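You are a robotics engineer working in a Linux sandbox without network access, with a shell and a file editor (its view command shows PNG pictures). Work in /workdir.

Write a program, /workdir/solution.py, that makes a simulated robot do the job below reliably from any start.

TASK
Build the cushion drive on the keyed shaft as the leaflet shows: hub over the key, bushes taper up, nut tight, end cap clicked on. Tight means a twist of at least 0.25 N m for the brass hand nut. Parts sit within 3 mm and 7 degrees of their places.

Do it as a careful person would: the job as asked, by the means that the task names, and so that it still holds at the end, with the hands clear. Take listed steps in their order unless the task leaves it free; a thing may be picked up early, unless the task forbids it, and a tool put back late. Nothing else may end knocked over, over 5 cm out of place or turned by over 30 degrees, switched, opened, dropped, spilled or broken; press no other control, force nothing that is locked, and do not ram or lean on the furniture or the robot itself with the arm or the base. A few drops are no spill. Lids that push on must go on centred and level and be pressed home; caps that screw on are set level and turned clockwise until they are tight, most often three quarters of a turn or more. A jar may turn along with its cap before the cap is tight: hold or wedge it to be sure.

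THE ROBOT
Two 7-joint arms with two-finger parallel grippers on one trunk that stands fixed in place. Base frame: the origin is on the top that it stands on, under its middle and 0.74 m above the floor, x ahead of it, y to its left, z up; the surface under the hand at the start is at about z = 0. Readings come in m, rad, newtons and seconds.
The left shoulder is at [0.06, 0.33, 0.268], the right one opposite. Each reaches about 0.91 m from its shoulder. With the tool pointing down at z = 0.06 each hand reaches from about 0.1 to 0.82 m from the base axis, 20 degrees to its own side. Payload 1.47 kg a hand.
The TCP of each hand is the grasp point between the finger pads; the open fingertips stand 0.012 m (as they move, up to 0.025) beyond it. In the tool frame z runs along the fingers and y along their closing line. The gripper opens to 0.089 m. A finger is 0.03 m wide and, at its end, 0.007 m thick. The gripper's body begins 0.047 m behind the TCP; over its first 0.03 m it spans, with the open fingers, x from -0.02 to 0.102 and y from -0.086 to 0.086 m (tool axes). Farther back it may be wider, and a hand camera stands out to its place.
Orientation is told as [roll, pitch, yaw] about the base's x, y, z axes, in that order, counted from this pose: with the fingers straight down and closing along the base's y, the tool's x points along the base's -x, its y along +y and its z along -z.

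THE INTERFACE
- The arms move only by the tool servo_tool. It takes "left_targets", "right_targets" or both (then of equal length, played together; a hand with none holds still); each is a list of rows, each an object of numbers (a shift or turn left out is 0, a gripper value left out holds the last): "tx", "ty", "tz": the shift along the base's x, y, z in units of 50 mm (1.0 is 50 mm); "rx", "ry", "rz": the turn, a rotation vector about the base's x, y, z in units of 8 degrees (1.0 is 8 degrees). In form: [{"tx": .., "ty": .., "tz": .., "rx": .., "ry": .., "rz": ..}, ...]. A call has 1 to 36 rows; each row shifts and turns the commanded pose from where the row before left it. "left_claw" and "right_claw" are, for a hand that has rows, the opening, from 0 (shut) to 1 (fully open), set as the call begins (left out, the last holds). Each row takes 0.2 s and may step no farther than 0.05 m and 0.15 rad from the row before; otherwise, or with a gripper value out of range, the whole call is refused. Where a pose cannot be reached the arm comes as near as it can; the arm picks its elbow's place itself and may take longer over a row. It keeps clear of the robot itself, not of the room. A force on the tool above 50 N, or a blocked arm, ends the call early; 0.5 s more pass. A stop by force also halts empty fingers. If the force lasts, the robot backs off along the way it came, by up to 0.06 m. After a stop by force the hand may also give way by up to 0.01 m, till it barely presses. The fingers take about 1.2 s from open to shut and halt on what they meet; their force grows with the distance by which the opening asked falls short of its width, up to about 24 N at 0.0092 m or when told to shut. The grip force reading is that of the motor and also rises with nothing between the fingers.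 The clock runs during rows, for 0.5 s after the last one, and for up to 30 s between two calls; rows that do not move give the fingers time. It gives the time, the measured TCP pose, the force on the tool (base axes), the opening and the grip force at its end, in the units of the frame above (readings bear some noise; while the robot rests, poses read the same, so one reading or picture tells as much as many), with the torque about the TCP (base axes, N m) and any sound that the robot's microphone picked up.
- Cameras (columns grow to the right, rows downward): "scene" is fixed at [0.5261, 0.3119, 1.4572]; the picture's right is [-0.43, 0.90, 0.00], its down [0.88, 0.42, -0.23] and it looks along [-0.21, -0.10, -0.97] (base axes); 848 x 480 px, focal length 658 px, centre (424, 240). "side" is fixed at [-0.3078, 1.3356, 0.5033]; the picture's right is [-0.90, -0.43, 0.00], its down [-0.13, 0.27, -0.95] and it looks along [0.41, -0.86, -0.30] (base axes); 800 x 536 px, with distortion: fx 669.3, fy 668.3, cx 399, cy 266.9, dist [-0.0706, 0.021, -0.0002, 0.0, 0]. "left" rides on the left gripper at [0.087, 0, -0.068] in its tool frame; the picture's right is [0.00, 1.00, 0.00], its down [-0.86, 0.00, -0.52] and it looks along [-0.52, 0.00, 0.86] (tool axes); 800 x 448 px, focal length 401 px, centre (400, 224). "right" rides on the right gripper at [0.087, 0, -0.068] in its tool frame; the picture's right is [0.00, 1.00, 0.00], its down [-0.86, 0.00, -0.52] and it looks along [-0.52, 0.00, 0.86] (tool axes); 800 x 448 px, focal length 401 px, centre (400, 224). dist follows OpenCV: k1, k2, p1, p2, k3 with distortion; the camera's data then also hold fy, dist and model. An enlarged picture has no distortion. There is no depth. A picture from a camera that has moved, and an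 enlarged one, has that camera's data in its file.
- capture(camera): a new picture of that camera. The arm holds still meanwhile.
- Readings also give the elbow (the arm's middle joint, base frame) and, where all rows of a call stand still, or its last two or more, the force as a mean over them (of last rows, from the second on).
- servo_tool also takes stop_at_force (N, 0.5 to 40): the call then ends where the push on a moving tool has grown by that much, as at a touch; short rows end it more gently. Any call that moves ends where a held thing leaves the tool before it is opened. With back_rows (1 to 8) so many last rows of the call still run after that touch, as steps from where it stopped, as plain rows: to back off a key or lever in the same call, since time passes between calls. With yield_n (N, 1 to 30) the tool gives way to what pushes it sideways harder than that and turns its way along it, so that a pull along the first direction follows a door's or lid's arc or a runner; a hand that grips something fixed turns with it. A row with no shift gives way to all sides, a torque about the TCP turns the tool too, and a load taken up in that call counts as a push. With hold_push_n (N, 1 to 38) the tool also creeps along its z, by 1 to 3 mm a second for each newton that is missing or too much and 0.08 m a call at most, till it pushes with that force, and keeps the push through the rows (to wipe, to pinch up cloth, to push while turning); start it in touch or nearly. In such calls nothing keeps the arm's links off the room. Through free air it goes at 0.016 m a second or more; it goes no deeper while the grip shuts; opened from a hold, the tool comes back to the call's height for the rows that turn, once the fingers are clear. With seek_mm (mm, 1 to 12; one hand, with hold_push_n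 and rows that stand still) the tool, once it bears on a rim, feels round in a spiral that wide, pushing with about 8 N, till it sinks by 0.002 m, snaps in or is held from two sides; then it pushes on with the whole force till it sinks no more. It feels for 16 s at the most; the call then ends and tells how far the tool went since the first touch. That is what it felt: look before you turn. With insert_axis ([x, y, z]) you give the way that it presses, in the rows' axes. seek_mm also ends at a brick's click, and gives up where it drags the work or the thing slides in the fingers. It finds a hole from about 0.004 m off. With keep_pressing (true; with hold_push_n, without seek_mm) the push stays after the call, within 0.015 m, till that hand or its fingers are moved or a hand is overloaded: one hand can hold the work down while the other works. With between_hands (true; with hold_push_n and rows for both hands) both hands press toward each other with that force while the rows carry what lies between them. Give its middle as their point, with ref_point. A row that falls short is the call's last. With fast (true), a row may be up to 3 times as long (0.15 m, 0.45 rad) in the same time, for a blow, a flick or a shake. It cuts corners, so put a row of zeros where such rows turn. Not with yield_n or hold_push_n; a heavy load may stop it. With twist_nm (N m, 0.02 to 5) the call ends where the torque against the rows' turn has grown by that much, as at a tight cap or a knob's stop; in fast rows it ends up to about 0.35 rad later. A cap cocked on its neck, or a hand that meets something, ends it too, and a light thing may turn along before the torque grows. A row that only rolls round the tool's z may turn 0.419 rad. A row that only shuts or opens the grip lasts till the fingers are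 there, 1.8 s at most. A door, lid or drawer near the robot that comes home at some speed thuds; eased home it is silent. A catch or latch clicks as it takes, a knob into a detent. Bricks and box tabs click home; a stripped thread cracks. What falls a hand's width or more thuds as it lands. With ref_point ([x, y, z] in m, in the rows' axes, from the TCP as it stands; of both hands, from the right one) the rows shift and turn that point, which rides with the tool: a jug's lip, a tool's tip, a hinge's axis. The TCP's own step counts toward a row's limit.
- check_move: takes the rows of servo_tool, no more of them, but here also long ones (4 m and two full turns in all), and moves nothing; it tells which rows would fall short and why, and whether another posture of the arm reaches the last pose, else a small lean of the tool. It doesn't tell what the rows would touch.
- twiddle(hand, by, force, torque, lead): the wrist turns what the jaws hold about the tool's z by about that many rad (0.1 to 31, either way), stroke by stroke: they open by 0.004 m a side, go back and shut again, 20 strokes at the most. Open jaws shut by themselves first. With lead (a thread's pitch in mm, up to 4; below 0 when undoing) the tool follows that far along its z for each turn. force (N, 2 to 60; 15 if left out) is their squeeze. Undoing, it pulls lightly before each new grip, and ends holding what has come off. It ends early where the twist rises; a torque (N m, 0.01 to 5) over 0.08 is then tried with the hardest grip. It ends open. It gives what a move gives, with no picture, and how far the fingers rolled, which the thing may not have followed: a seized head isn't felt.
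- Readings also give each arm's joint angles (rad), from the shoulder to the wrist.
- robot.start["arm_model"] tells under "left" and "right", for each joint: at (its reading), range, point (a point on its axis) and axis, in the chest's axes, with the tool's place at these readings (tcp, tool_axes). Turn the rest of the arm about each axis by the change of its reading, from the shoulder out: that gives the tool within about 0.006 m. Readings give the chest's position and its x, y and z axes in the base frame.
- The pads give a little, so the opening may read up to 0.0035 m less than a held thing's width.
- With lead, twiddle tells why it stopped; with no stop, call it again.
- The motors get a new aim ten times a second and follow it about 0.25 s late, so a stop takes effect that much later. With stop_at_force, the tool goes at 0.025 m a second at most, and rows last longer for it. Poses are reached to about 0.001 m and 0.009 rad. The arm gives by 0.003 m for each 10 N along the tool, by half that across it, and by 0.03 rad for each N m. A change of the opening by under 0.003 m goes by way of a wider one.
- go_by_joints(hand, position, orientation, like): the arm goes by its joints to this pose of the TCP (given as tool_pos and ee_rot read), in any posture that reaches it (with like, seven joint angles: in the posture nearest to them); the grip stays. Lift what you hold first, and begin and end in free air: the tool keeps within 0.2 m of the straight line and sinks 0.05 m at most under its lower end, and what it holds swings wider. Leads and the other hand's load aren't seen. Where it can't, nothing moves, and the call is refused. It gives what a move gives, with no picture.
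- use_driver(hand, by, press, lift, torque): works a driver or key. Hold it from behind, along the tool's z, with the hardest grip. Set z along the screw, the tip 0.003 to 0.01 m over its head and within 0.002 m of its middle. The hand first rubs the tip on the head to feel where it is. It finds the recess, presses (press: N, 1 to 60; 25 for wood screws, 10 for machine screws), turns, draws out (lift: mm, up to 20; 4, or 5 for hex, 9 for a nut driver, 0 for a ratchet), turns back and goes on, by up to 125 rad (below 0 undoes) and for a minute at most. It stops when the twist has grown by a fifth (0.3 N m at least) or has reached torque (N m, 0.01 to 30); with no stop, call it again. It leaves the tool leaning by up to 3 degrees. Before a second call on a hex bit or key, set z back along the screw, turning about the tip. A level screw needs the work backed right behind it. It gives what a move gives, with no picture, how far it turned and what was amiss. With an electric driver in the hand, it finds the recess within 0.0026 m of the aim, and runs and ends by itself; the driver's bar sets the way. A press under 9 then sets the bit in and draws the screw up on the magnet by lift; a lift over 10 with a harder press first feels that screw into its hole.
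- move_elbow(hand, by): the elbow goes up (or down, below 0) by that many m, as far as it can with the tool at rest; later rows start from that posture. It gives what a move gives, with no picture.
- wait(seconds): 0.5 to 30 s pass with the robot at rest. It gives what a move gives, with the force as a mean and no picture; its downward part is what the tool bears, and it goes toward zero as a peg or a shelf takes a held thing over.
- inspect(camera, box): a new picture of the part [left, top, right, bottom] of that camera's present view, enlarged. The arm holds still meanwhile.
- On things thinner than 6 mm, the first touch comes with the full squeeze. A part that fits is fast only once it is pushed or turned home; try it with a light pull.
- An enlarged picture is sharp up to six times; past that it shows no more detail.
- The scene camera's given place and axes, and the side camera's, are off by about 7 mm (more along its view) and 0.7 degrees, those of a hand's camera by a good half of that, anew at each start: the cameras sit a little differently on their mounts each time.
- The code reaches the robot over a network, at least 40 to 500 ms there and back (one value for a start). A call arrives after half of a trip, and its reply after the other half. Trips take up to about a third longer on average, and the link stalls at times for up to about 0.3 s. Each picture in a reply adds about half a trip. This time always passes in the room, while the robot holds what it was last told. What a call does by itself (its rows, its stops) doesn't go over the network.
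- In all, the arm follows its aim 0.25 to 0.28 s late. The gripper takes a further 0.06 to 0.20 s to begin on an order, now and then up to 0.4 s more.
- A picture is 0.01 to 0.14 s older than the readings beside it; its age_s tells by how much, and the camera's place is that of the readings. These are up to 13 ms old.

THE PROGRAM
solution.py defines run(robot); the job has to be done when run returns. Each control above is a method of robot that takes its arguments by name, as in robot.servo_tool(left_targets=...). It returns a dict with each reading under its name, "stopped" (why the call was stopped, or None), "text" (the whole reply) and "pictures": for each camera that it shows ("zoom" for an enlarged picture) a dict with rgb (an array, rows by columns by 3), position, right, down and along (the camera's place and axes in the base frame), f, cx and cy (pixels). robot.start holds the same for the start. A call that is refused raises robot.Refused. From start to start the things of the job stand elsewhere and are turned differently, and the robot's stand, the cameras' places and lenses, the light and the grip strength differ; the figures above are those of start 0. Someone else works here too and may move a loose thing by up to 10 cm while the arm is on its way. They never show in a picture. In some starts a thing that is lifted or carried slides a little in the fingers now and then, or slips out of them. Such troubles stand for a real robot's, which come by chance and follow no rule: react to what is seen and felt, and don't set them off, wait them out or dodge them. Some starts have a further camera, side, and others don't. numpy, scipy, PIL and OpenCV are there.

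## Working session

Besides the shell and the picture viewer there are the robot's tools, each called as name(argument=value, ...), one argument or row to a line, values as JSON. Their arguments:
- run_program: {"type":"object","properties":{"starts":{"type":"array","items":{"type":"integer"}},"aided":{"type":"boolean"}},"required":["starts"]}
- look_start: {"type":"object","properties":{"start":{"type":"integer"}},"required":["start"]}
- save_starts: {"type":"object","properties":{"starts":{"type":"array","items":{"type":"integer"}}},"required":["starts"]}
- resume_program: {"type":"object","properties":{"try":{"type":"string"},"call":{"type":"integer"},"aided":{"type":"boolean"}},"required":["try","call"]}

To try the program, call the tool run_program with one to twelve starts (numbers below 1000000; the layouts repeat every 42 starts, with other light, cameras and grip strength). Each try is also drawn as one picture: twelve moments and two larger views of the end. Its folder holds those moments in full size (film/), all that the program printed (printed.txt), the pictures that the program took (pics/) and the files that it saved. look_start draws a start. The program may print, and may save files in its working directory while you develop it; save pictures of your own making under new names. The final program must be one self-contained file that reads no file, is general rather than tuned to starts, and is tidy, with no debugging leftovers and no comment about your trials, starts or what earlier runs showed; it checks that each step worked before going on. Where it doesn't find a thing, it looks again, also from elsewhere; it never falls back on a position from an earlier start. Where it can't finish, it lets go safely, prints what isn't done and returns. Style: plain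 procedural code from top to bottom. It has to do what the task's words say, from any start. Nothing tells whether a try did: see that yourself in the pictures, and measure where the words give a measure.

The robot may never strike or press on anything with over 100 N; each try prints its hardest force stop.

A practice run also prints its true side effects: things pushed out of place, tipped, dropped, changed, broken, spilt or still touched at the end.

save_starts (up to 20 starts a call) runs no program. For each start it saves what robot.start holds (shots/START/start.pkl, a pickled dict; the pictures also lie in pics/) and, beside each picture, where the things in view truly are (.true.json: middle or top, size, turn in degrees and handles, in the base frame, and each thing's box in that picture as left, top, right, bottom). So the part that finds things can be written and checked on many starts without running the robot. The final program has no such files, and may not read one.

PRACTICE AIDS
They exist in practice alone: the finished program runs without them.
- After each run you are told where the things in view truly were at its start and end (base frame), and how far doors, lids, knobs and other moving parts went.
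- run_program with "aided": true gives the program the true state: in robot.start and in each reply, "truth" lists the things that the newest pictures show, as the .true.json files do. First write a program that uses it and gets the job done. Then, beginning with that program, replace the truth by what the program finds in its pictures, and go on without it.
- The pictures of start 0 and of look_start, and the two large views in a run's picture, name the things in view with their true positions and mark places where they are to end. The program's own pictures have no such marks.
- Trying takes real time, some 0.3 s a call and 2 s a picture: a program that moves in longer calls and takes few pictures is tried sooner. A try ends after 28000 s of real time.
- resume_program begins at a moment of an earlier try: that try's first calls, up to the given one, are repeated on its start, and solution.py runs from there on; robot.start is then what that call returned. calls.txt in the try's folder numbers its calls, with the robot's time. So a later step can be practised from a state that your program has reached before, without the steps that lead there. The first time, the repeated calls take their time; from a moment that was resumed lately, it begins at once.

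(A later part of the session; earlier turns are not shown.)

```bash
cd /workdir/dev; sed -n 275,325p src/30_find.py; cat src/50_plan.py
```

```text
            and min(np.linalg.norm(spot - foot) for foot in SHOULDER.values()) < 0.69]


def without_known_edges(view, things):
    """A view with the edges of these things rubbed out."""
    mask = np.ones(view["rgb"].shape[:2], np.uint8)
    for thing in things:
        _, pixels, normals = visible_edges(view, thing, things)
        along = normals[:, ::-1] * [1, -1] * (3.5 if thing["kind"] in ("hub", "pulley", *BOXES) else 1.5)
        cv2.polylines(mask, np.stack([pixels - along, pixels + along], 1).round().astype(np.int32), False, 0, 2)
    return {**view, "tensor": view["tensor"] * mask[..., None]}


def fit_perched(views, kind, carrier, things):
    """The best poses of a part that stands or lies on top of another thing."""
    blockers, views = things_near(things, carrier["p"]), views_of(views, carrier["p"], 3)
    spots = grid(0.15, 0.002) + carrier["p"] * [1, 1, 0]
    floor = BOXES[carrier["kind"]][1, 2] if carrier["kind"] in BOXES else floor_at(carrier["p"], [carrier])
    spots = spots[distance_to(carrier, spots + UP * (floor - 0.002)) < 0.006]
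    for thing in blockers:
        spots = spots[distance_to(thing, spots + UP * (floor + 0.008)) > 0.005]
    if not views or not len(spots):
        return []
    turns = [(0, 0), (180, 0)] + [(97 if kind == "pin" else 90, yaw) for yaw in range(0, 360, 15)]
    spot = spots.mean(0)
    poses = [sweep(views, resting(kind, spot, *angles, floor), spots - spot) for angles in np.radians(turns)]
    poses = sorted(poses, key=lambda pose: -np.nansum(match(views, pose)))[:6]
    return [polish(views, refine(views, pose, FREE, blockers, widths=(3, 2)), FREE, blockers) for pose in poses]


def fit_on_bench(views, kind, count, things):
    """Poses for up to count parts of a kind at the likeliest spots of the bench."""
    spots, found = likely_spots(views, kind, things), []
    for fit, tries in ((fit_standing, 3 * count + 4), (fit_fallen, count + 5)):
        tried = []
        for spot in spots:
            sure = [part for part in found if part["merit"] > 0.5]
            if len(sure) >= count or len(tried) >= tries:
                break
            if (all(np.linalg.norm((spot - other)[:2]) > 0.008 for other in tried)
                    and all(np.linalg.norm((middle(part) - spot)[:2]) > RADIUS[kind] + 0.008 for part in sure)):
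                tried.append(spot)
                found.append(fit(views_of(views, spot), kind, spot, things))
    return found


def best_parts(found, things):
    """Those of the fitted poses that are borne out and lie in nothing else, the most certain first."""
    parts = []
    for part in sorted(found, key=lambda part: -part["merit"]):
        inside = np.array([0.4, 0.6, 0.8])[:, None] * HEIGHT[part["kind"]] * part["R"][:, 2] + part["p"]


# ---------------------------------------------------------------- planning

# The face by which a part is held: its radius and its lowest and highest point, in mm.
FACE = {"hub": (17, 33, 46), "pin": (6, 12, 34.3), "bush": (11, 1, 17), "sleeve": (21, 26, 37),
        "pulley": (26.9, 23.5, 32), "washer": (26, 0.5, 7.5), "spacer": (15.9, 2, 16.5), "nut": (19.6, 6, 18),
        "cap": (9.5, 1, 13.5)}
# The turn after which a part fits its place again; parts not named fit at any turn.
PERIOD = {"hub": 360, "pulley": 60}
YAWS = np.arange(0, 360, 15)
YAW_TURNS = turn(np.radians(YAWS)[:, None] * UP)
STEEPEST = np.radians(62)
# The arms keep their hands this far from the axes of their stands.
STAND_ROOM = 0.086
# A squat part that has to be turned over is let go this far over the bench, to make room for the fingers.
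DROP = 0.005
SIGHT_LINE = np.linspace(CAMERA, [0.025, 0, -0.005], 12)


def nearer_hand(point):
    return "left" if point[1] > 0 else "right"


def grip_width(part):
    return HEIGHT[part["kind"]] if part.get("endwise") else 2 * FACE[part["kind"]][0] * MM


def holds_of(kind):
    """For each pitch of the tool against a part: the tool's axes, its places in the part's frame and their costs."""
    if kind not in STATE["holds"]:
        radius, low, high = np.array(FACE[kind]) * MM
        line = np.linspace(low, high, 50)[:, None] * UP
        tip, fingers = tip_reach(2 * radius), hand_points(2 * radius + 0.003)
        fingers = fingers[(fingers[:, 1] >= 0) & (fingers[:, 2] > -0.07)]
        tips = grid(0.024, 0.0015, [[0.55, 0, 0], UP]) + UP * (low + high) / 2
        STATE["holds"][kind] = []
        for pitch in np.radians(np.arange(-180, 180, 10)):
            axes = tool_axes(0, pitch)
            local, places = (line - tips[:, None]) @ axes, tips - axes[:, 2] * tip
            touch = (abs(local[..., 0]) < 0.014) & (local[..., 2] < -0.0005) & (local[..., 2] > -0.03)
            length = touch.mean(1) * (high - low)
            enough = min(0.014, high - low)
            fits = length > 0.3 * enough
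            fits[fits] = distance_to(make_thing(kind, [0, 0, 0]), fingers @ axes.T + places[fits, None]).min(1) > 0.0011
            costs = 4 * np.maximum(1 - length / enough, 0) ** 2 + length / 0.1 + abs(tips[:, 0]) / 0.02
            STATE["holds"][kind].append((axes, places[fits], costs[fits]))
    return STATE["holds"][kind]


def squared_up(part):
    """A round part with its frame turned so that y lies level."""
    axis = part["R"][:, 2]
    if part["kind"] in PERIOD:
        return part
    if abs(axis[2]) > 0.9999:
        axis = part["p"] - SHOULDER[nearer_hand(part["p"])]
    return {**part, "R": turn(UP * heading(axis)) @ turn([0, tilt_of(part), 0])}


def likely_holds(part, seat, coaxial):
    """A few holds at each pitch that keep the fingers off the ground at both ends: (least cost, cost, place, axes)."""
    holds, pad = [], corners(*finger_boxes(grip_width(part))[0])
    for axes, places, costs in holds_of(part["kind"]):
        pads, leans, room = pad @ axes.T + places[:, None], [], 1.0
        for thing in (part, seat):
            ups = thing["R"][2] @ YAW_TURNS
            up = ups[(ups @ axes[:, 2]).argmin()]
            leans.append(np.arccos(np.clip(-up @ axes[:, 2], -1, 1)))
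            lowest = (EDGES[part["kind"]][:, :3] @ up).min()
            under = np.clip(thing["p"][2] + lowest - floor_at(middle(thing), STATE["things"]), 0, DROP)
            room = np.minimum(room, (pads @ up).min(1) - lowest + under)
        fits = (room > 0.0012) & ((abs(places[:, 0]) < 1e-4) & (axes[2, 2] < -0.999) | (not coaxial))
        if max(leans) < STEEPEST and fits.any():
            costs = np.where(fits, costs + np.maximum(1 - room / 0.004, 0), np.inf)
            choices = {(costs + places @ (axes[:, 2] * shallow)).argmin()
                       for shallow in (0, 130, [400, 0, 0], [1500, 0, 0], 500 * UP)}
            holds += [(costs[i] + sum(leans), costs[i], places[i], axes) for i in choices]
    return sorted(holds, key=lambda hold: hold[0])


def end_holds(part):
    """Holds across the two ends of a lying part, deep ones and shallow ones, in the same form."""
    holds, radius = [], RADIUS[part["kind"]]
    for depth in (min(radius - 0.004, 0.008), -0.58 * radius):
        for aside in np.arange(-0.009, 0.01, 0.002):
            for yaw in np.radians([90, 82, 98, -90, -82, -98]):
                axes = tool_axes(heading(part["R"][:, 2]) + yaw)
                place = middle(part) + axes @ [aside, 0, depth - tip_reach(grip_width(part))]
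                cost = abs(aside) / 0.02 + 3 * abs(np.cos(yaw)) + 3 * (depth < 0)
                holds.append((cost, cost, (place - part["p"]) @ part["R"], part["R"].T @ axes))
    return sorted(holds, key=lambda hold: hold[0])


def rate_poses(parts, hold, widths, things, wanted):
    """The tool's poses round parts for one hold, with a cost that is endless where the hand doesn't fit."""
    frames = np.vstack([part["R"] @ YAW_TURNS for part in parts])
    places = frames @ hold[0] + np.repeat([part["p"] for part in parts], len(YAWS), 0)
    axes = frames @ hold[1]
    lean = np.arccos(np.clip(-axes[:, 2, 2], -1, 1))
    gaps = np.where((lean < STEEPEST) & (abs(axes[:, 2, 1]) < 0.1), 1.0, 0.0)
    opened = hand_points(widths[-1])
    for foot in SHOULDER.values():
        if np.linalg.norm(parts[0]["p"] - foot) < 0.25:
            away = np.linalg.norm((opened @ axes.transpose(0, 2, 1) + places[:, None] - foot)[..., :2], axis=2)
            gaps *= away.min(1) > STAND_ROOM
    for points, back in ((finger_points(widths[-1]), 0), (hand_points(*widths), 0), (opened, 0.03)):
        fits = gaps > 0.001
        if fits.any():
            gaps[fits] = np.minimum(gaps[fits], clearance(points - UP * back, places[fits], axes[fits], things))
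    hidden = clearance(SIGHT_LINE, places, axes, known("shaft")) < 0.012
    return places, axes, np.where(gaps > 0.001, lean + hidden + 2 * np.maximum(1 - gaps / wanted, 0) ** 2, np.inf)


def rate_reach(hand, places, axes, costs, banned):
    """Add how hard the poses are for an arm to reach; gives the wrist's angles too."""
    costs, wrist = costs.copy(), np.zeros(len(costs))
    for bad_hand, (place, bad_axes) in banned:
        if bad_hand == hand:
            costs[(np.linalg.norm(places - place, axis=1) < 0.03) & (np.sum(axes * bad_axes, (1, 2)) > 2.9)] = np.inf
    reach = np.linalg.norm((places - 0.27 * axes[:, :, 2] - SHOULDER[hand])[:, :2], axis=1)
    fits = np.isfinite(costs) & (reach > 0.13) & (reach < 0.68)
    costs[~fits] = np.inf
    if fits.any():
        places, axes, reach = places[fits], axes[fits], reach[fits]
        joints, room = inverse(hand, places, axes)
        points, pole = forward(hand, joints)[2], known("pole")[0]
        links = np.vstack([np.linspace(points[:, 3], points[:, 4], 10), [points[:, 5]]])
        from_pole = np.linalg.norm(((links - pole["p"]) @ pole["R"])[..., :2], axis=2).min(0)
        links = np.vstack([links, np.linspace(points[:, 5], places, 6), [places + axes @ CAMERA / 2]])
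        from_other = np.linalg.norm((links - SHOULDER[OTHER[hand]])[..., :2], axis=2).min(0)
        costs[fits] += (np.where((from_pole > 0.11) & (from_other > 0.21) & (room > 0.02), 0, np.inf)
                        + 0.04 / np.maximum(room, 0.02) + 0.3 * abs(joints[:, 4]) + abs(reach - 0.3) / 2
                        + 10 * np.maximum(0.2 - reach, 0) + 4 * np.maximum(reach - 0.5, 0)
                        + 10 * np.maximum(0.26 - from_other, 0))
        wrist[fits] = joints[:, 6]
    return costs, wrist


def plan_transfer(part, seats, banned=(), coaxial=False):
    """Choose hand, pose and opening for taking a part to one of the seats; None where there is no way."""
    width, others, part = grip_width(part), all_but(part), squared_up(part)
    matched = np.tile((YAWS[:, None] - YAWS) % PERIOD.get(part["kind"], 15) == 0, len(seats))
    openings = [(0, [width, width + 0.014]), (0.6, [width, width + 0.007]), (0.8, np.linspace(width, OPEN, 7))]
    best = {"cost": np.inf}
    for least, hold_cost, *hold in end_holds(part) if part.get("endwise") else likely_holds(part, seats[0], coaxial):
        if 1.3 * least + 0.4 > best["cost"]:
            break
        puts, put_costs = None, {}
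        for extra, widths in openings:
            if least + extra + 0.4 > best["cost"]:
                break
            picks = rate_poses([part], hold, widths, others, 0.007)
            for hand in SHOULDER:
                pick_cost, pick_wrist = rate_reach(hand, *picks, banned)
                if hold_cost + extra + pick_cost.min() >= best["cost"]:
                    continue
                puts = puts or rate_poses(seats, hold, [width, width + 0.006], others, 0.004)
                put_cost, put_wrist = put_costs[hand] = put_costs.get(hand) or rate_reach(hand, *puts, banned)
                costs = np.where(matched, pick_cost[:, None] + put_cost, np.inf) + hold_cost + extra
                costs += 0.15 * abs(pick_wrist[:, None] - put_wrist) + 0.3 * STATE["parked"][hand]
                i, j = np.unravel_index(costs.argmin(), costs.shape)
                if costs[i, j] < best["cost"]:
                    best = {"cost": costs[i, j], "hand": hand, "opening": widths[-1], "seats": seats,
                            "pick": (picks[0][i], picks[1][i])}
    return best if "hand" in best else None


def plan_put(hand, part, seats, banned):
    """The best seat for the part in a hand and the tool's pose there; None where there is none."""
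    (place, axes), width, frame = tool_pose(hand), grip_width(part), part["R"]
    if part["kind"] not in PERIOD and not part.get("endwise"):
        frame = frame @ turn(UP * (heading(axes[:, 1] @ frame) + np.pi / 2))
    hold = (place - part["p"]) @ frame, frame.T @ axes
    nearly = [{**seat, "p": seat["p"] + UP * 0.002} for seat in seats]
    puts = rate_poses(nearly, hold, [width, width + 0.006], all_but(part), 0.004)
    costs, wrist = rate_reach(hand, *puts, banned)
    costs += np.where(np.tile(YAWS % PERIOD.get(part["kind"], 15), len(seats)), np.inf, 0)
    best = (costs + 0.15 * abs(wrist - reading(hand, "joint angles")[6])).argmin()
    return (seats[best // len(YAWS)], (puts[0][best], puts[1][best])) if np.isfinite(costs[best]) else None


def resting_places(part, tilt):
    """Roomy places on the bench, within easy reach of one arm or both, for setting a part down at a tilt."""
    spots = grid(0.52, 0.02) + [0.3, 0, 0]
    spots = spots[abs(spots[:, 0] - 0.32) < 0.17]
    room = np.min([distance_to(thing, spots + UP * 0.01) for thing in all_but(part)], axis=0)
    worth = np.minimum(room, 0.09) - 0.03 * np.linalg.norm(spots - part["p"], axis=1)
    awkward = [np.maximum(abs(np.linalg.norm(spots - foot, axis=1) - 0.39) - 0.08, 0) for foot in SHOULDER.values()]
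    drop = DROP * (part["kind"] != "pin" and abs(tilt - tilt_of(part)) > 0.5)
    yaws = np.radians(np.arange(0, 360, 45 if 0 < tilt < np.pi or part["kind"] == "hub" else 360))
    return [{**resting(part["kind"], spots[best], tilt, yaw, drop), "drop": drop} for yaw in yaws
            for best in {(worth - penalty).argmax() for penalty in (*awkward, sum(awkward))}]


def landed(place):
    return {**place, "p": place["p"] - UP * place.get("drop", 0)}


def resting_tilts(kind):
    """Upright, lying and upside down."""
    return 0, np.radians(97 if kind == "pin" else 90), np.pi


def plan_onward(part, banned=(), stages=1):
    """A plan to the drive; with more stages, else to set the part down upright, or else lying."""
    plan = plan_transfer(part, seats_for(part["kind"]), banned, part["kind"] == "nut")
    for tilt in resting_tilts(part["kind"])[:stages - 1]:
        plan = plan or plan_transfer(part, resting_places(part, tilt), banned)
    return plan


def plan_by_bench(part, stages, banned):
    """A plan to set a part down at one of the places from which it is easiest to take onward."""
    places = resting_places(part, resting_tilts(part["kind"])[stages - 1])
    if not plan_transfer(part, places, banned):
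        return None
    things, STATE["things"] = STATE["things"], all_but(part)
    plans = [plan_onward(landed(place), banned, stages) for place in places]
    STATE["things"], costs = things, np.array([plan["cost"] if plan else np.inf for plan in plans])
    plan = None
    for limit in (costs.min() + 0.8, np.inf):
        good = [place for place, cost in zip(places, costs) if cost < limit]
        plan = plan or (plan_transfer(part, good, banned) if good else None)
    return plan
```

```bash
cd /workdir/dev; cat src/60_job.py
```

```text
# ---------------------------------------------------------------- surveying

COUNT = {"pulley": 1, "hub": 1, "washer": 1, "sleeve": 1, "cap": 1, "nut": 1, "spacer": 1, "bush": 6, "pin": 6}
# Camera places for seeing the whole bench: bearing from the shoulder, distance, height and pitch.
SURVEY = [(100, 0.40, 0.38, -10), (55, 0.50, 0.40, -20), (30, 0.38, 0.37, 0), (20, 0.52, 0.42, -25),
          (-20, 0.52, 0.42, -25), (-50, 0.40, 0.38, -10), (-85, 0.34, 0.38, 0)]
# Camera places round a point, wide and close: side, pitch and distance.
ROUND_ABOUT = [(100, 0, 0.29), (0, -10, 0.31), (-100, 0, 0.29)]
CLOSE_BY = [(90, 0, 0.24), (-90, 0, 0.24)]


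def known(kind, seated=None):
    return [thing for thing in STATE["things"]
            if thing["kind"] == kind and seated in (None, thing.get("seated", False))]


def all_but(part):
    return [thing for thing in STATE["things"] if thing is not part]


def seats_for(kind):
    """The free places of the drive for a kind of part."""
    shaft = known("shaft")[0]
    spots, yaw = [shaft["p"]], heading(shaft["R"][:, 0]) * (kind == "hub")
    if kind == "pin":
        spots = [hub["p"] + hub["R"] @ spot for hub in known("hub", True) for spot in level(HOLE_ANGLES) * HOLE_CIRCLE]
    elif kind == "bush":
        spots = [pin["p"] for pin in known("pin", True)]
    elif kind == "pulley":
        bearings = np.array([heading(bush["p"] - shaft["p"]) for bush in known("bush", True)])
        yaw = np.angle(np.exp(6j * (bearings - HOLE_ANGLES[0])).sum()) / 6
    return [{**make_thing(kind, spot * [1, 1, 0] + UP * SEAT[kind], turn(UP * yaw)), "seated": True} for spot in spots
            if all(np.linalg.norm((spot - part["p"])[:2]) > 0.015 for part in known(kind, True))]


def survey(hand):
    """Pictures of an arm's half of the bench, each time from somewhat other places."""
    views, offset = [], [0, 12, -10][STATE["surveys"].count(hand) % 3]
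    STATE["surveys"].append(hand)
    for bearing, distance, height, pitch in SURVEY:
        bearing = OUTWARD[hand] * np.radians(bearing + offset)
        axes = tool_axes(bearing, np.radians(pitch))
        if travel(hand, (SHOULDER[hand] + level(bearing) * distance + UP * height - axes @ CAMERA, axes)):
            views.append(look(hand))
    return views


def look_at(hand, point, stations):
    """Pictures of a point from stations: side counted from the arm's bearing, pitch and distance."""
    views = []
    for side, pitch, distance in stations:
        axes = tool_axes(heading(point - SHOULDER[hand]) + np.radians(side), np.radians(pitch))
        if travel(hand, (point - axes @ (CAMERA + distance * unit(np.array([-0.37, 0, 0.93]))), axes)):
            views.append(look(hand))
    return views


def find_shaft():
    """Survey the bench till the shaft is found; gives the pictures."""
    views = []
    for _ in range(3):
        views += survey("right") + survey("left")
        shaft = find_fixture(views, "shaft", np.radians(np.arange(-90, 90, 6)))
        if shaft:
            STATE["things"].append(shaft)
            return views
    raise RuntimeError("the shaft was not found")


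def measure_camera(hand, views):
    """Measure a camera's mount on the shaft's plate; adds its pictures to the views and gives the shaft's pose."""
    shaft = known("shaft")[0]
    for side in (100, 60, 140):
        views += look_at(hand, shaft["p"] + UP * 0.017, [(-side, 0, 0.28), (100 - side, -20, 0.29), (side, 0, 0.28)])
        own = [view for view in views if view["hand"] == hand]
        measured = measure_mount(hand, views_of(own, shaft["p"], 12), shaft)
        if measured:
            return measured
    raise RuntimeError(f"the {hand} camera could not be measured on the plate")


def study_bench():
    """Find the fixtures, measure both cameras' mounts, then find the parts."""
    views, shaft = find_shaft(), known("shaft")[0]
    others = [find_fixture(views, "rack", np.radians(np.arange(-90, 90, 3))),
              find_fixture(views, "leaflet", np.radians(np.arange(-30, 30, 3)), np.radians(30))]
    others = [thing for thing in others if thing]
    STATE["things"] += others
    left, right = measure_camera("left", views), measure_camera("right", views)
    shaft.update(left, p=(left["p"] + right["p"]) / 2)
    shaft.update(face_the_key(views_of(views, shaft["p"], 6), shaft))
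    for thing in others:
        thing.update(refine(views, thing, ON_BENCH, widths=(4, 3, 2, 1.5)))
    for kind, count in COUNT.items():
        STATE["things"] += best_parts(fit_on_bench(views, kind, count, STATE["things"]), STATE["things"])[:count]
    for hub in known("hub"):
        hub.update(face_the_key(views_of(views, hub["p"]), hub))


def misses(part):
    """How often a part was looked or reached for in vain at this place."""
    return sum(np.linalg.norm(middle(part) - place) < 0.008 for place in STATE["misses"])


def likeliest(parts):
    """The best of several sightings with its worth, which each miss at that place lessens."""
    return max([(part["merit"] * 0.8 ** misses(part), part) for part in parts], key=lambda pair: pair[0],
               default=(0.0, None))


def sightings_on_things(views, kind, near):
    """Poses of a part that has come to rest on the things near a place, or on its own seat."""
    things = STATE["things"]
    carriers = [thing for thing in things if thing["kind"] in ("shaft", "rack", *HOLES)
                and distance_to(thing, near * [1, 1, 0]) < 0.1 and tilt_of(thing) < 0.1]
    parts = best_parts([pose for carrier in carriers for pose in fit_perched(views, kind, carrier, things)], things)
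    if kind == STATE["step"] and any(carrier["kind"] == "shaft" for carrier in carriers):
        nearest = views_of(views, known("shaft")[0]["p"] + UP * 0.05, 3)
        parts += [fit_on_seat(nearest, seat, things) for seat in seats_for(kind)]
    return [part for part in parts if part["merit"] > 0.25]


def find_again(kind, near):
    """Look for a missing part: round the place where it was last, round the drive, then over the whole bench."""
    hand, things, views, on_things = nearer_hand(near), STATE["things"], [], []
    for place in (near, known("shaft")[0]["p"], hand, OTHER[hand]):
        close = not isinstance(place, str)
        taken = look_at(hand, place * [1, 1, 0] + UP * 0.02, ROUND_ABOUT) if close else survey(place)
        views += [without_known_edges(view, things) for view in taken]
        if not views:
            continue
        parts = best_parts(fit_on_bench(views, kind, COUNT[kind] - len(known(kind)), things), things)
        if close and likeliest(parts)[0] < 0.5:
            on_things += sightings_on_things(views, kind, place)
        worth, part = likeliest(parts + on_things)
        if worth > 0.34 or (part and place is OTHER[hand]):
            things.append(face_the_key(views_of(views, part["p"]), part) if kind == "hub" else part)
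            return


def lose(part):
    """A part is not where it was thought to be: forget it and look for it."""
    STATE["things"] = all_but(part)
    STATE["misses"].append(middle(part))
    find_again(part["kind"], part["p"])
```

```bash
cd /workdir/dev; cat src/70_handle.py
```

```text
# ---------------------------------------------------------------- handling

def aligned(tool, part, seat):
    """The tool's pose that brings the held part to a seat by the smallest turn."""
    rotation = Rotation.align_vectors(seat["R"][:, 2], part["R"][:, 2])[0].as_matrix()
    if part["kind"] in PERIOD:
        twist = heading(seat["R"][:, 0]) - heading(rotation @ part["R"][:, 0])
        rotation = turn(UP * wrap(twist, np.radians(PERIOD[part["kind"]]))) @ rotation
    return seat["p"] + rotation @ (tool[0] - part["p"]), rotation @ tool[1]


def holding(hand, part):
    return -0.005 < reading(hand, "width") - grip_width(part) < 0.002


def inspect_part(hand, part):
    """Measure a part from close by; tells whether it is there."""
    views, kind, blockers = [look(hand)], part["kind"], things_near(all_but(part), part["p"])
    seen = polish(views, sweep(views, part, grid(0.003, 0.0005), blockers), ON_BENCH, blockers)
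    if abs(part["R"][2, 2]) > 0.999:
        standing = fit_standing(views, kind, middle(part) * [1, 1, 0], all_but(part))
        seen = standing if standing["merit"] > seen["merit"] + 0.04 else seen
    if seen["merit"] > 0.3:
        part.update(face_the_key(views, seen) if kind == "hub" else seen)
    return seen["merit"] > 0.3


def choose_plan(part, banned, aside=False):
    """A plan straight to the drive, or else to a place on the bench where the part is easier to take."""
    part["endwise"], tilts = False, resting_tilts(part["kind"])
    plan = None if aside else plan_onward(part, banned)
    for stages, tilt in enumerate(tilts, 1):
        if aside:
            plan = plan or plan_transfer(part, resting_places(part, tilt), banned)
        else:
            plan = plan or plan_by_bench(part, stages, banned)
    if plan is None and abs(tilt_of(part) - tilts[1]) < 0.2:
        part["endwise"] = True
        plan = plan_transfer(part, resting_places(part, tilts[1]), banned)
    return plan


def in_the_way(part, banned):
    """A loose neighbour without which the part could be taken."""
    things = STATE["things"]
    loose = [thing for thing in things_near(all_but(part), part["p"], 0.2)
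             if thing["kind"] in COUNT and not thing.get("seated")]
    for other in sorted(loose, key=lambda thing: np.linalg.norm(thing["p"] - part["p"])):
        STATE["things"] = all_but(other)
        plan, STATE["things"] = choose_plan(part, banned), things
        if plan:
            return other
    return None


def approach(part, aside):
    """Plan, go over the part and measure it, till the plan stands; None where there is none for now."""
    banned = []
    for _ in range(10):
        plan = choose_plan(part, banned, aside)
        if plan is None:
            other = not aside and in_the_way(part, banned)
            return transfer(other, aside=True) if other else lose(part)
        hand, pick, before = plan["hand"], plan["pick"], dict(part)
        if travel(hand, backed(pick, 0.07), plan["opening"]):
            if not inspect_part(hand, part) and not misses(part):
                return lose(part)
            plan["pick"] = aligned(pick, before, part)
            if np.linalg.norm(plan["pick"][0] - pick[0]) > 0.004 or np.sum(plan["pick"][1] * pick[1]) < 2.99:
                continue
            if within_reach(hand, plan["pick"]):
                return plan
        banned.append((hand, pick))
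    return None


def grasp(plan, part):
    """Close the fingers on a part and lift it; tells whether they hold it."""
    hand, pick = plan["hand"], plan["pick"]
    move(hand, [backed(pick, 0.02)], speed=0.1)
    if ease_to(hand, pick, 0.001) or np.linalg.norm(reading(hand, "tool_pos") - pick[0]) < 0.004:
        set_fingers(hand, 0)
        if holding(hand, part):
            place, axes = tool_pose(hand)
            across = axes[:, 1]
            if not part["endwise"]:
                part["R"] = turn(np.cross(across, part["R"][:, 2]) * (across @ part["R"][:, 2])) @ part["R"]
            part["p"] = part["p"] + across * ((place - middle(part)) @ across)
            STATE["held"][hand] = part
            rises = [seat["p"][2] + hover_over(seat) - part["p"][2] for seat in plan["seats"]
                     if np.linalg.norm((seat["p"] - part["p"])[:2]) < 0.008]
            lifted = raised(pick, max([0.012 * (plan["opening"] < OPEN), *rises]))
            move(hand, [lifted, backed(lifted, 0.04)], speed=0.1)
            return True
    set_fingers(hand, plan["opening"])
    move(hand, [backed(pick, 0.07)], speed=0.1)
    return False


def carry(hand, part, goal):
    """Carry the held part low and slowly to a pose of the tool; tells whether it got there."""
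    (place, axes), things = tool_pose(hand), all_but(part)
    skin = (EDGES[part["kind"]][::3, :3] @ part["R"].T + part["p"] - place) @ axes
    points = np.vstack([hand_points(grip_width(part)), skin])
    heights = np.arange(0.04 - (points @ axes.T)[:, 2].min(), 0.36, 0.03)
    rising = [raised((place, axes), least=height) for height in heights]
    headroom = np.minimum.accumulate(clearance(points, *map(np.array, zip(*rising)), things))
    way = find_way(hand, goal, heights[headroom > min(headroom[0], 0) - 0.002], points, things, 0.015, detours=True)
    return bool(way) and move(hand, lowered([(place, axes), *way, goal], points, things, 0.018)[1:], speed=0.15)


def measure_held(view, part):
    """Measure how a part lies in the fingers; tells whether it lies about as it was taken."""
    axes, pivot, blockers = view["tool"][1], middle(part), known("shaft")
    still = refine([view], part, np.array([0.001, 0.0003, 0, 0, 0, 0.02]), blockers, axes, (4, 3, 2, 1.5, 1))
    slid = []
    for angle in np.radians(np.arange(-30, 31, 5)):
        rotation = turn(axes[:, 1] * angle)
        tilted = {**part, "p": pivot + rotation @ (part["p"] - pivot), "R": rotation @ part["R"]}
        slid.append(sweep([view], tilted, grid(0.009, 0.00075, axes.T[::2]), blockers))
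    slid = [refine([view], pose, np.array([0.002, 0.0003, 0.002, 0.003, 0.05, 0.02]), blockers, axes)
            for pose in sorted(slid, key=lambda pose: -np.nansum(match([view], pose, blockers)))[:3]]
    merits = [max(merit([view], still, blockers), 0.15)] + [merit([view], pose, blockers) - 0.06 for pose in slid]
    before = dict(part)
    part.update([still, *slid][np.argmax(merits)], merit=max(merits))
    return np.linalg.norm(part["p"] - before["p"]) < 0.004 and part["R"][:, 2] @ before["R"][:, 2] > 0.997


def measure_seat(view, held, seat):
    """Measure the hub under a pin, or the pin under a bush, once more; gives the seat anew."""
    if not seat.get("seated") or held["kind"] not in ("pin", "bush"):
        return seat
    under = min(known("hub" if held["kind"] == "pin" else "pin", True),
                key=lambda thing: np.linalg.norm(thing["p"] - seat["p"]))
    play = np.array([0.0002, 0.0002, 0, 0, 0, 0.03] if held["kind"] == "pin" else [0.0005, 0.0005, 0, 0, 0, 0])
    under.update(refine([view], under, play, things_near(all_but(under), held["p"]), widths=(3, 2, 1.5, 1)))
    return min(seats_for(held["kind"]), key=lambda other: np.linalg.norm(other["p"] - seat["p"]))


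def entry_over(seat):
    """How far over its seat a part first has to fit."""
    return ENTRY[seat["kind"]] - seat["p"][2] if seat.get("seated") else 0.008


def hover_over(seat):
    """How far over its seat a part is carried."""
    on_shaft = seat.get("seated") and COUNT[seat["kind"]] == 1
    return HEIGHT["shaft"] + 0.012 - seat["p"][2] if on_shaft else entry_over(seat) + 0.018


def lower(hand, part, height, force=8):
    """Lower the held part straight down till its foot is at a height or it bears."""
    move(hand, [raised(STATE["aim"][hand], height - part["p"][2])], stop_at_force=force)


def insert(hand, part, seat):
    """Lower the held part onto its seat, feeling for the way in where it bears; tells whether it is down."""
    place, axes = tool_pose(hand)
    ready = raised(aligned((place, axes), part, seat), entry_over(seat) + 0.0035)
    if hover_over(seat) > entry_over(seat) + 0.025:
        move(hand, [raised(ready, hover_over(seat) - entry_over(seat) - 0.01)], speed=0.05)
    ease_to(hand, ready, 0.0004, (part["p"] - place) @ axes)
    if not holding(hand, part) or part["p"][2] > seat["p"][2] + entry_over(seat) + 0.006:
        return False
    lower(hand, part, seat["p"][2] - 0.003)
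    for spiral in (2, 4) if seat.get("seated") else ():
        if holding(hand, part) and part["p"][2] > seat["p"][2] + 0.003:
            move(hand, [STATE["aim"][hand]], hold_push_n=12, seek_mm=spiral, insert_axis=[0, 0, -1])
    return holding(hand, part) and part["p"][2] < seat["p"][2] + 0.003


def release(hand):
    """Open the fingers as far as there is room, and draw them off upward."""
    part, (place, axes) = STATE["held"].pop(hand), tool_pose(hand)
    widths = grip_width(part) + np.array([0.006, 0.010, 0.014, 0.020])
    gaps = np.hstack([clearance(finger_points(width), place[None], axes[None], all_but(part)) for width in widths])
    move(hand, [(place, axes)], width=widths[gaps >= min(gaps[0] - 0.001, 0.005)][-1])
    move(hand, [raised(STATE["aim"][hand], 0.075)], speed=0.1)


def deliver(hand, part, seats):
    """Bring the held part to one of the seats and leave it there; tells whether that worked."""
    banned = []
    for _ in range(5):
        choice = holding(hand, part) and plan_put(hand, part, seats, banned)
        if not choice:
            break
        seat, put = choice
        if not carry(hand, part, raised(put, hover_over(seat))):
            banned.append((hand, put))
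            continue
        view = look(hand)
        if not measure_held(view, part):
            continue
        seat = measure_seat(view, part, seat)
        if insert(hand, part, seat):
            release(hand)
            part.update(landed(seat), merit=0.4)
            return True
        if holding(hand, part):
            move(hand, [raised(put, hover_over(seat))], speed=0.05)
    return False


def put_down(hand, part):
    """Free the hand of a part that can't be fitted now; tells whether it was set down at a known place."""
    if any(deliver(hand, part, resting_places(part, tilt)) for tilt in resting_tilts(part["kind"])):
        return True
    if holding(hand, part):
        lower(hand, part, 0.0, force=5)
    release(hand)
    return False


def check_seated(hand, part):
    """Look whether a part sits home; one that is caught higher up counts as loose, one that is gone is sought."""
    views = [look(hand)]
    seen = fit_on_seat(views, part, all_but(part))
    if seen["merit"] < 0.25 or not seen["seated"]:
        seen = fit_on_seat(views + look_at(hand, middle(part), CLOSE_BY), part, all_but(part))
    part.update(seen)
    if seen["merit"] < 0.2:
        lose(part)


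def transfer(part, aside=False):
    """Make one attempt to bring a part to the drive, or to set it aside."""
    part["attempts"] = part.get("attempts", 0) + 1
    plan = approach(part, aside)
    if plan is None:
        return
    hand = plan["hand"]
    if not grasp(plan, part):
        lose(part)
    elif deliver(hand, part, plan["seats"]):
        if part.get("seated"):
            check_seated(hand, part)
    elif not put_down(hand, part):
        lose(part)


# ---------------------------------------------------------------- the job

TIGHT, PITCH = 0.3, 1.5
# The height of the nut's foot when it is screwed down on the spacer.
NUT_DOWN = 0.098


def busy_hand():
    return "right" if STATE["parked"]["left"] else "left"


def next_part(kind):
    """The loose part to take next: awkward ones first, while there is room on the hub, then the nearest."""
    return min(known(kind, False), key=lambda part: (
        (part.get("attempts", 0) + misses(part)) // 2, tilt_of(part) < 0.1 and part["p"][2] < 0.02,
        np.linalg.norm(part["p"] - SHOULDER[nearer_hand(part["p"])]) > 0.17,
        np.linalg.norm(part["p"] - SHOULDER[busy_hand()])))


def fit_all(kind):
    """Bring all parts of a kind to their seats."""
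    STATE["step"], searches = kind, 0
    for _ in range(2 * COUNT[kind] + 8):
        if known(kind, False):
            transfer(next_part(kind))
        elif len(known(kind)) < COUNT[kind] and searches < 3:
            searches += 1
            find_again(kind, known("shaft")[0]["p"] + level(2.1 * searches) * 0.12)
    if len(known(kind, True)) < COUNT[kind]:
        raise RuntimeError(f"a {kind} could not be {'fitted' if known(kind, False) else 'found'}")


def measure_bushes():
    """Measure all bushes anew, so that the pulley's holes meet them; any that isn't home is fitted again."""
    views = look_at(busy_hand(), known("shaft")[0]["p"] + UP * 0.05, CLOSE_BY)
    for bush in known("bush", True):
        seen = fit_on_seat(views, bush, all_but(bush))
        if seen["merit"] > 0.25:
            bush.update(seen)
    fit_all("bush")


def over_shaft(hand, height, width):
    """The tool upright on the shaft's axis, its fingertips at a height."""
    place = known("shaft")[0]["p"] + UP * (height + tip_reach(width))
    return place, tool_axes(heading(place - SHOULDER[hand]))


def measure_height(hand, part):
    """Look from over the shaft how high a part sits on it."""
    if not travel(hand, over_shaft(hand, 0.16, 0.054), 0.054):
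        raise RuntimeError("the shaft is out of reach")
    views = [look(hand)]
    part["p"] = known("shaft")[0]["p"] + UP * part["p"][2]
    part["p"] = sweep(views, part, grid(0.012, 0.0002, [UP]))["p"]
    return part["p"][2]


def try_twist(hand):
    """Grip the nut and turn on in small steps; gives the twist that it bears with the hand at rest."""
    set_fingers(hand, 0)
    for _ in range(20):
        place, axes = STATE["aim"][hand]
        move(hand, [(place, turn(-UP * 0.008) @ axes)])
        twist = abs(reading(hand, "moment")[2])
        if twist > TIGHT:
            break
    set_fingers(hand, 0.054)
    return twist


def tighten_nut():
    """Screw the nut down till it is on the spacer and the wrist measures the twist."""
    hand, nut = busy_hand(), known("nut")[0]
    for _ in range(6):
        pose = over_shaft(hand, measure_height(hand, nut) + 0.005, grip_width(nut))
        if ease_to(hand, pose, 0.0006):
            stopped = call("twiddle", hand=hand, by=22, torque=TIGHT + 0.05, lead=PITCH)["stopped"]
            settle(hand, pose, exact=False)
            twist = try_twist(hand) if stopped else 0.0
            if twist > TIGHT and measure_height(hand, nut) < NUT_DOWN + 0.003:
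                return twist
    raise RuntimeError("the nut did not come tight")


def press_cap():
    """Press on the cap with the shut fingers, unless it has snapped on already."""
    hand, cap = busy_hand(), known("cap")[0]
    for force in (10, 20, 30):
        if not STATE["snapped"]:
            top = measure_height(hand, cap) + HEIGHT["cap"]
            set_fingers(hand, 0)
            move(hand, [over_shaft(hand, top - 0.015, 0)], stop_at_force=force)
            move(hand, [raised(STATE["aim"][hand], 0.03)], speed=0.05)
    if not STATE["snapped"]:
        raise RuntimeError("the cap was not heard to click")


def let_go():
    """Set down what is still held, and take both hands away."""
    for hand, part in list(STATE["held"].items()):
        put_down(hand, part)
    for hand in SHOULDER:
        if not STATE["parked"][hand] and not park(hand):
            move(hand, [raised(STATE["aim"][hand], least=0.3)])


def begin(robot):
    STATE.update(robot=robot, reading=robot.start, held={}, holds={}, misses=[], surveys=[], snapped=False,
                 step=None, parked={"left": False, "right": False})
    STATE["aim"] = {hand: tool_pose(hand) for hand in SHOULDER}
    STATE["things"] = [make_thing("stand", foot) for foot in SHOULDER.values()]
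    STATE["things"] += [make_thing("post", [0, 0, 0]), make_thing("pole", [-0.012, 0, 0.11], turn([0, -0.22, 0]))]


def run(robot):
    begin(robot)
    left_to_do = list(SEAT)
    try:
        study_bench()
        for kind in SEAT:
            if kind == "pulley":
                measure_bushes()
            fit_all(kind)
            if kind == "nut":
                print(f"The nut is tight: {tighten_nut():.2f} N m.")
            if kind == "cap":
                press_cap()
            left_to_do.remove(kind)
        print("The drive is built.")
    except Exception as trouble:
        print(f"Not done: {', '.join(left_to_do)}; {trouble}.")
    let_go()
```

```bash
cd /workdir/dev; cat hooks.py; cat odd.py; cat lg.sh vm.py build.sh ed.py tstate.py
```

```text
# ---- dev hooks
import pickle as _pk, time as _tm
np.set_printoptions(precision=4, suppress=True, linewidth=170)
_call, _look, _move, _gbj = call, look, move, go_by_joints
DEV = {"n": 0, "log": None, "t0": _tm.time()}
def log(*a):
    if DEV["log"] is None: DEV["log"] = open("log.txt", "w")
    print(f"[{DEV['n']} {STATE['reading']['clock']:.0f}]", *a, file=DEV["log"], flush=True)
def snapshot():
    return {k: STATE[k] for k in STATE if k not in ("robot", "holds", "views", "reading")}
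def call(name, **a):
    DEV["n"] += 1
    try: r = _call(name, **a)
    except STATE["robot"].Refused as e:
        DEV["n"] -= 1; log("REFUSED", name, e); raise
    DEV["reply"] = r
    if r.get("truth"): DEV["truth"] = r["truth"]
    if name == "check_move":
        if "every" not in r["text"]: log(r["text"])
        return r
    if name not in ("servo_tool", "go_by_joints", "capture", "inspect", "wait"): log(name, a, r["text"].split("clock")[0][-600:], r.get("stopped"))
    odd = [(k, v) for k, v in r.items() if k not in STATE["robot"].start and k not in ("pictures", "text", "truth", "stopped") and "joints allow" not in k and "mean" not in k and "age" not in k and k != "taken"]
    if odd or r.get("stopped"): log("   ", name, "stopped:", (r.get("stopped") or "").split("; the commanded")[0], [o for o in odd if not o[0].startswith("stopped")])
    return r
def look(hand):
    v = _look(hand)
    p = dict(DEV["reply"]["pictures"][hand]); p["rgb"] = cv2.imencode(".png", p["rgb"])[1]
    _pk.dump((p, hand, v["tool"], v["width"], snapshot(), DEV["reply"].get("truth")), open(f"v{DEV['n']:04d}.pkl", "wb"))
    log("look", hand)
    return v
def _report(what, hand, goal, ok, extra=""):
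    p, R = tool_pose(hand)
    log(what, hand, goal[0].round(3), "ok" if ok else "SHORT", "err", ((p - goal[0]) * 1000).round(1), (turn_between(goal[1], R) * 1000).round(), "F", reading(hand, "force"), "w", reading(hand, "width"), extra, ("Mz %.2f" % reading(hand, "moment")[2]) if STATE["step"] == "nut" else "")
def move(hand, poses, *a, **k):
    ok = _move(hand, poses, *a, **k); _report("move", hand, poses[-1], ok, k or ""); return ok
def go_by_joints(hand, pose):
    ok = _gbj(hand, pose); _report("gbj", hand, pose, ok); return ok
def show(t):
    return t and f"{t['kind']} {(t['p']*1000).round(1)} tilt {np.degrees(np.arccos(np.clip(t['R'][2,2],-1,1))):.1f} hd {np.degrees(heading(t['R'][:,2])):.0f} yaw {np.degrees(heading(t['R'][:,0])):.1f} m {t.get('merit',0):.2f}"
def true_near(part):
    NAME = {'small steel hub':'hub','drive pin':'pin','red rubber bush':'bush','bronze bearing sleeve':'sleeve','blue pulley':'pulley','thick steel washer':'washer'}
    c = [x for x in DEV.get("truth", []) if NAME.get(x["name"], x["name"].split()[-1]) == part["kind"]]
    x = min(c, key=lambda x: np.linalg.norm(x["centre"] - middle(part)), default=None)
    return x and f"| true off {((x['centre'] - middle(part)) * 1000).round(1)} tilt {x['tilt']} yaw {x['yaw']}"
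def spy(name, after):
    f = globals()[name]
    def g(*a, **k):
        t0 = _tm.time(); pre = [dict(x) if isinstance(x, dict) else x for x in a]; t0 = _tm.process_time()
        r = f(*a, **k); log(f"<{name} {_tm.process_time() - t0:.1f}s>", after(r, a, pre)); return r
    globals()[name] = g
def _held(r, a, pre):
    R = a[0]["tool"][1]
    return f"{r} shift(tool) {((middle(a[1]) - middle(pre[1])) @ R * 1000).round(2)} turn {np.degrees(turn_between(pre[1]['R'], a[1]['R']) @ R).round(1)} {show(a[1])} {true_near(a[1])}"
_lean = lambda pose: round(np.degrees(np.arccos(-pose[1][2,2].clip(-1,1))))
spy("choose_plan", lambda r, a, pre: r and f"{a[0]['kind']} {r['hand']} cost {r['cost']:.2f} open {r['opening']:.3f} lean {_lean(r['pick'])} pick {r['pick'][0]} to {'drive' if r['seats'][0].get('seated') else show(r['seats'][0])}")
spy("plan_put", lambda r, a, pre: r and f"lean {_lean(r[1])} seat {r[0]['p']}")
spy("find_again", lambda r, a, pre: [show(t) for t in known(a[0], False)])
spy("check_seated", lambda r, a, pre: f"{any(t is a[1] for t in STATE['things']) and a[1]['seated']} {show(a[1])} {true_near(a[1])}")
spy("inspect_part", lambda r, a, pre: f"{r} {show(a[1])} moved {((a[1]['p'] - pre[1]['p']) * 1000).round(1)} {true_near(a[1])}")
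spy("measure_held", _held)
spy("measure_seat", lambda r, a, pre: f"moved {((r['p'] - a[2]['p']) * 1000).round(2)}")
spy("insert", lambda r, a, pre: f"{r} off seat {((a[1]['p'] - a[2]['p']) * 1000).round(1)}")
spy("study_bench", lambda r, a, pre: "\n   ".join([str(STATE["mount"])] + [show(t) for t in STATE["things"][4:]]))
def checkpoint(tag=""):
    log("CHECKPOINT", tag); _pk.dump(snapshot(), open(f"s{DEV['n']:04d}.pkl", "wb"))
def restore(robot, blob, n):
    import base64, zlib
    st = _pk.loads(zlib.decompress(base64.b64decode(blob)))
    r = robot.wait(seconds=0.5)
    model = robot.start.get("arm_model") or st.get("arm_model")
    robot.start.update({k: v for k, v in r.items() if k != "pictures"}, arm_model=model)
    st.pop("arm_model", None)
    begin(robot); STATE.update(st); DEV["n"] = n + 1
spy("sightings_on_things", lambda r, a, pre: [show(t) + str(t.get("seated")) for t in r])
spy("measure_height", lambda r, a, pre: f"{a[1]['kind']} {r * 1000:.1f}")
spy("measure_bushes", lambda r, a, pre: f"yaw {np.degrees(heading(seats_for('pulley')[0]['R'][:, 0])):.1f} m {[round(b['merit'], 2) for b in known('bush')]}")
spy("tighten_nut", lambda r, a, pre: r)
_transfer = transfer
def transfer(part, *a, **k):
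    checkpoint(part["kind"]); return _transfer(part, *a, **k)
_run = run
def run(robot):
    _run(robot); print("snapped", STATE["snapped"], round(STATE["reading"]["clock"]), "s, real", round(_tm.time() - DEV["t0"]))
spy("try_twist", lambda r, a, pre: f"{r} M {reading(a[0], 'moment')}")
import sys,re,glob,collections
import numpy as np
run=sys.argv[1]; S=[a for a in sys.argv[2:] if a.isdigit()] or [d.split('start')[1] for d in sorted(glob.glob(f'/workdir/runs/{run}_start*'))]
for s in S:
    st=collections.defaultdict(list); kind=''; out=[]; seeks=collections.Counter()
    for l in open(f'/workdir/runs/{run}_start{s}/log.txt'):
        l=re.sub(r' +',' ',l.rstrip()).replace('[ ','[').replace(' ]',']'); l=re.sub(r'0000000\d*','',l)
        if 'CHECKPOINT' in l: kind=l.split()[-1]
        m=re.search(r' m ([\d.]+)',l); show=False
        for tag,lo in (('<inspect_part',.36),('<measure_held',.22),('<check_seated',.26)):
            if tag in l and m: show|=float(m[1])<lo
        t=re.search(r'true off \[([^\]]*)\]',l)
        if t and abs(np.array(t[1].split(),float)).max()>2.5: show=True
        t=re.search(r'cost ([\d.]+)',l)
        if t and (float(t[1])>5 or 'to drive' not in l): show=True
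        if 'seek_mm' in l: seeks[kind]+=1; continue
        if 'first touch' in l or 'fingers rolled' in l and 'twiddle stopped' in l or 'torque grew' in l or 'twist_nm' in l or "'snap'" in l: continue
        if re.search(r'> False|> None|REFUSED|find_again|sightings|fall short|NOTE|heard',l): show=True
        if 'stopped: ' in l and 'as much as was asked' not in l: show=True
        if 'SHORT' in l and 'stop_at_force' not in l: show=True
        if '-n' in sys.argv and re.search('twiddle|measure_height|tighten',l): show=True
        if show: out.append(kind+' '+re.sub(r' [\d.]+s>','>',l).replace('true off','tr').replace(' tilt',' t')[:170])
    print('==',s,'seeks',dict(seeks)); last=None
    for o in out:
        k=re.sub(r'\[\d+ \d+\]','',o)
        if k!=last: print('  ',o)
        last=k
#!/bin/bash
# lg.sh run start from to : log lines between call numbers
awk -v a=${3:-0} -v b=${4:-99999} '{if (match($0,/^\[[0-9]+/)) n=substr($0,2,RLENGTH-1)+0; if(n>=a&&n<=b) print}' /workdir/runs/$1_start$2/log.txt | sed -e 's/  */ /g' -e 's/\[ /[/g' -e 's/ \]/]/g' -e 's/0000000[0-9]*//g' -e 's/stop_at_force/saf/' | cut -c1-${W:-190}
from dv import *
run,start=sys.argv[1:3]; ns=sys.argv[3:] or [f[-8:-4] for f in sorted(glob.glob(f'/workdir/runs/{run}_start{start}/v*.pkl'))][-6:]
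ims=[]
for n in ns:
    im=load(f'/workdir/runs/{run}_start{start}/v{int(n):04d}.pkl')['rgb'][:,:,::-1].copy(); cv2.putText(im,str(n),(5,25),0,.8,(0,255,0),2); ims.append(im)
mont(ims,2 if len(ims)<5 else 3,scale=.9 if len(ims)<5 else .65)
#!/bin/bash
cd /workdir; cat dev/src/*.py > dev/sol.py
if [ "$1" = final ]; then cp dev/sol.py solution.py; elif [ -n "$1" ]; then cat dev/sol.py dev/hooks.py $1 > solution.py; fi
import re
def sub(f, a, b, n=1):
    p='/workdir/dev/src/'+f; s=open(p).read(); assert s.count(a)==n, (f, a, s.count(a)); open(p,'w').write(s.replace(a,b))
def func(f, name, new):
    p='/workdir/dev/src/'+f; s=open(p).read()
    m=re.search(r'^def %s\(.*?(?=^\n\n\S|\Z)' % name, s, re.S|re.M); assert m, name
    rest=s[m.end():]
    open(p,'w').write(s[:m.start()]+(new.strip('\n')+'\n' if new else '')+(rest if new else rest.lstrip('\n')))
from dv import *
import truth,types
def state(run,start,n):
    d=truth.start(int(start)%42); begin(types.SimpleNamespace(start=d))
    import os
    f=f'/workdir/runs/{run}_start{start}/s{int(n):04d}.pkl'
    st=pickle.load(open(f,'rb')) if os.path.exists(f) else pickle.load(open(f.replace('/s0','/v0'),'rb'))[4]
    STATE.update(st)
def plan_map(things,path='t.png',extra=()):
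    im=np.full((700,1200,3),255,np.uint8)
    P=lambda p:(int(600-p[1]*800),int(650-p[0]*800))
    for t in list(things)+list(extra):
        pts=(EDGES[t['kind']][:,:3]@t['R'].T+t['p'])
        for p in pts: cv2.circle(im,P(p),1,(0,0,255) if any(t is e for e in extra) else (0,0,0))
    cv2.imwrite(path,im)
```

```bash
cd /workdir/dev; cat ../runs/027_start90/printed.txt ../runs/027_start92/printed.txt; python3 odd.py 027 92 -n | tail -60
```

```text
The nut is tight: 0.51 N m.
Not done: cap; a cap could not be fitted.
snapped False 3295 s, real 4385
Not done: nut, cap; the nut did not come tight.
snapped False 1567 s, real 2133
== 92 seeks {'hub': 1, 'pin': 2, 'bush': 3, 'nut': 1}
    [60 101] REFUSED go_by_joints it found no way there; nothing moved
    [60 101] gbj right [0.285 0.258 0.21] SHORT err [-2.8 -49.9 2.9] [349. 185. -1728.] F [-0.5 -0.6 -0.1] w 0.0886
    [61 105] servo_tool stopped: [('right hand out of reach, approached as far as the arm can', 'row 12 (row 12: the arm would meet the other arm; short by 0.001 m and 0.07 r
    [61 105] move right [0.285 0.258 0.21] SHORT err [3.6 -8.6 1.9] [113. -8. -539.] F [0.4 -0.9 -1.2] w 0.0886
   pin [194 399] <check_seated> False pin [301.8 292.1 33.6] t 5.5 hd 133 yaw 0.1 m 0.42 | tr [-0.7 -1.3 -5.3] t 0 yaw 166.0
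   pin [199 411] <inspect_part> True pin [301. 292. 33.6] t 5.5 hd 131 yaw -1.5 m 0.35 moved [-0.8 -0.1 -0.] | tr [0.1 -1.3 -5.3] t 0 yaw 166.0
   pin [208 423] <measure_held> False shift(tool) [-2.55 0.33 5.79] turn [0. 4.9 0.1] pin [303.3 290.6 50.2] t 5.0 hd -92 yaw -14.1 m 0.40 | tr [-0.2 1. 1.1] t 5 yaw 153.0
   pulley [446 848] servo_tool stopped: stopped in row 3 (left hand): the held thing left the tool []
   pulley [446 848] move left [0.282 0.077 0.099] SHORT err [-1.5 -0.3 -0.3] [1. 2. 1.] F [0.5 0.6 -0.2] w 0.0002 {'speed': 0.1}
   pulley [459 868] <find_again> ['pulley [278.4 77.9 -0.] t 0.0 hd 163 yaw 10.7 m 0.78']
   nut [529 993] <choose_plan> nut left cost 3.01 open 0.053 lean 30 pick [0.4048 0.2842 0.0328] to nut [440. 240. 0.] t 0.0 hd 0 yaw 0.0 m 0.00
   nut [542 1018] servo_tool stopped: stopped in row 1 (left hand): the held thing left the tool []
   nut [542 1018] move left [0.283 0.077 0.06] SHORT err [129.3 228.2 19.5] [-2. -0. 1953.] F [-0.5 -0.7 0.] w 0.0 {'speed': 0.15} Mz 0.03
   nut [555 1038] <find_again> ['nut [426.2 251.4 -0.] t 0.0 hd 85 yaw 0.0 m 0.70']
   nut [582 1081] <measure_height> nut 95.0
   nut [584 1151] twiddle {'hand': 'left', 'by': 22, 'torque': 0.35, 'lead': 1.5} None
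   nut [589 1160] <measure_height> nut 93.0
   nut [592 1232] twiddle {'hand': 'left', 'by': 22, 'torque': 0.35, 'lead': 1.5} None
   nut [597 1241] <measure_height> nut 93.2
   nut [602 1315] twiddle {'hand': 'left', 'by': 22, 'torque': 0.35, 'lead': 1.5} None
   nut [607 1324] <measure_height> nut 92.8
   nut [612 1398] twiddle {'hand': 'left', 'by': 22, 'torque': 0.35, 'lead': 1.5} None
   nut [617 1407] <measure_height> nut 91.0
   nut [620 1479] twiddle {'hand': 'left', 'by': 22, 'torque': 0.35, 'lead': 1.5} None
   nut [625 1488] <measure_height> nut 91.4
   nut [628 1559] twiddle {'hand': 'left', 'by': 22, 'torque': 0.35, 'lead': 1.5} None
```

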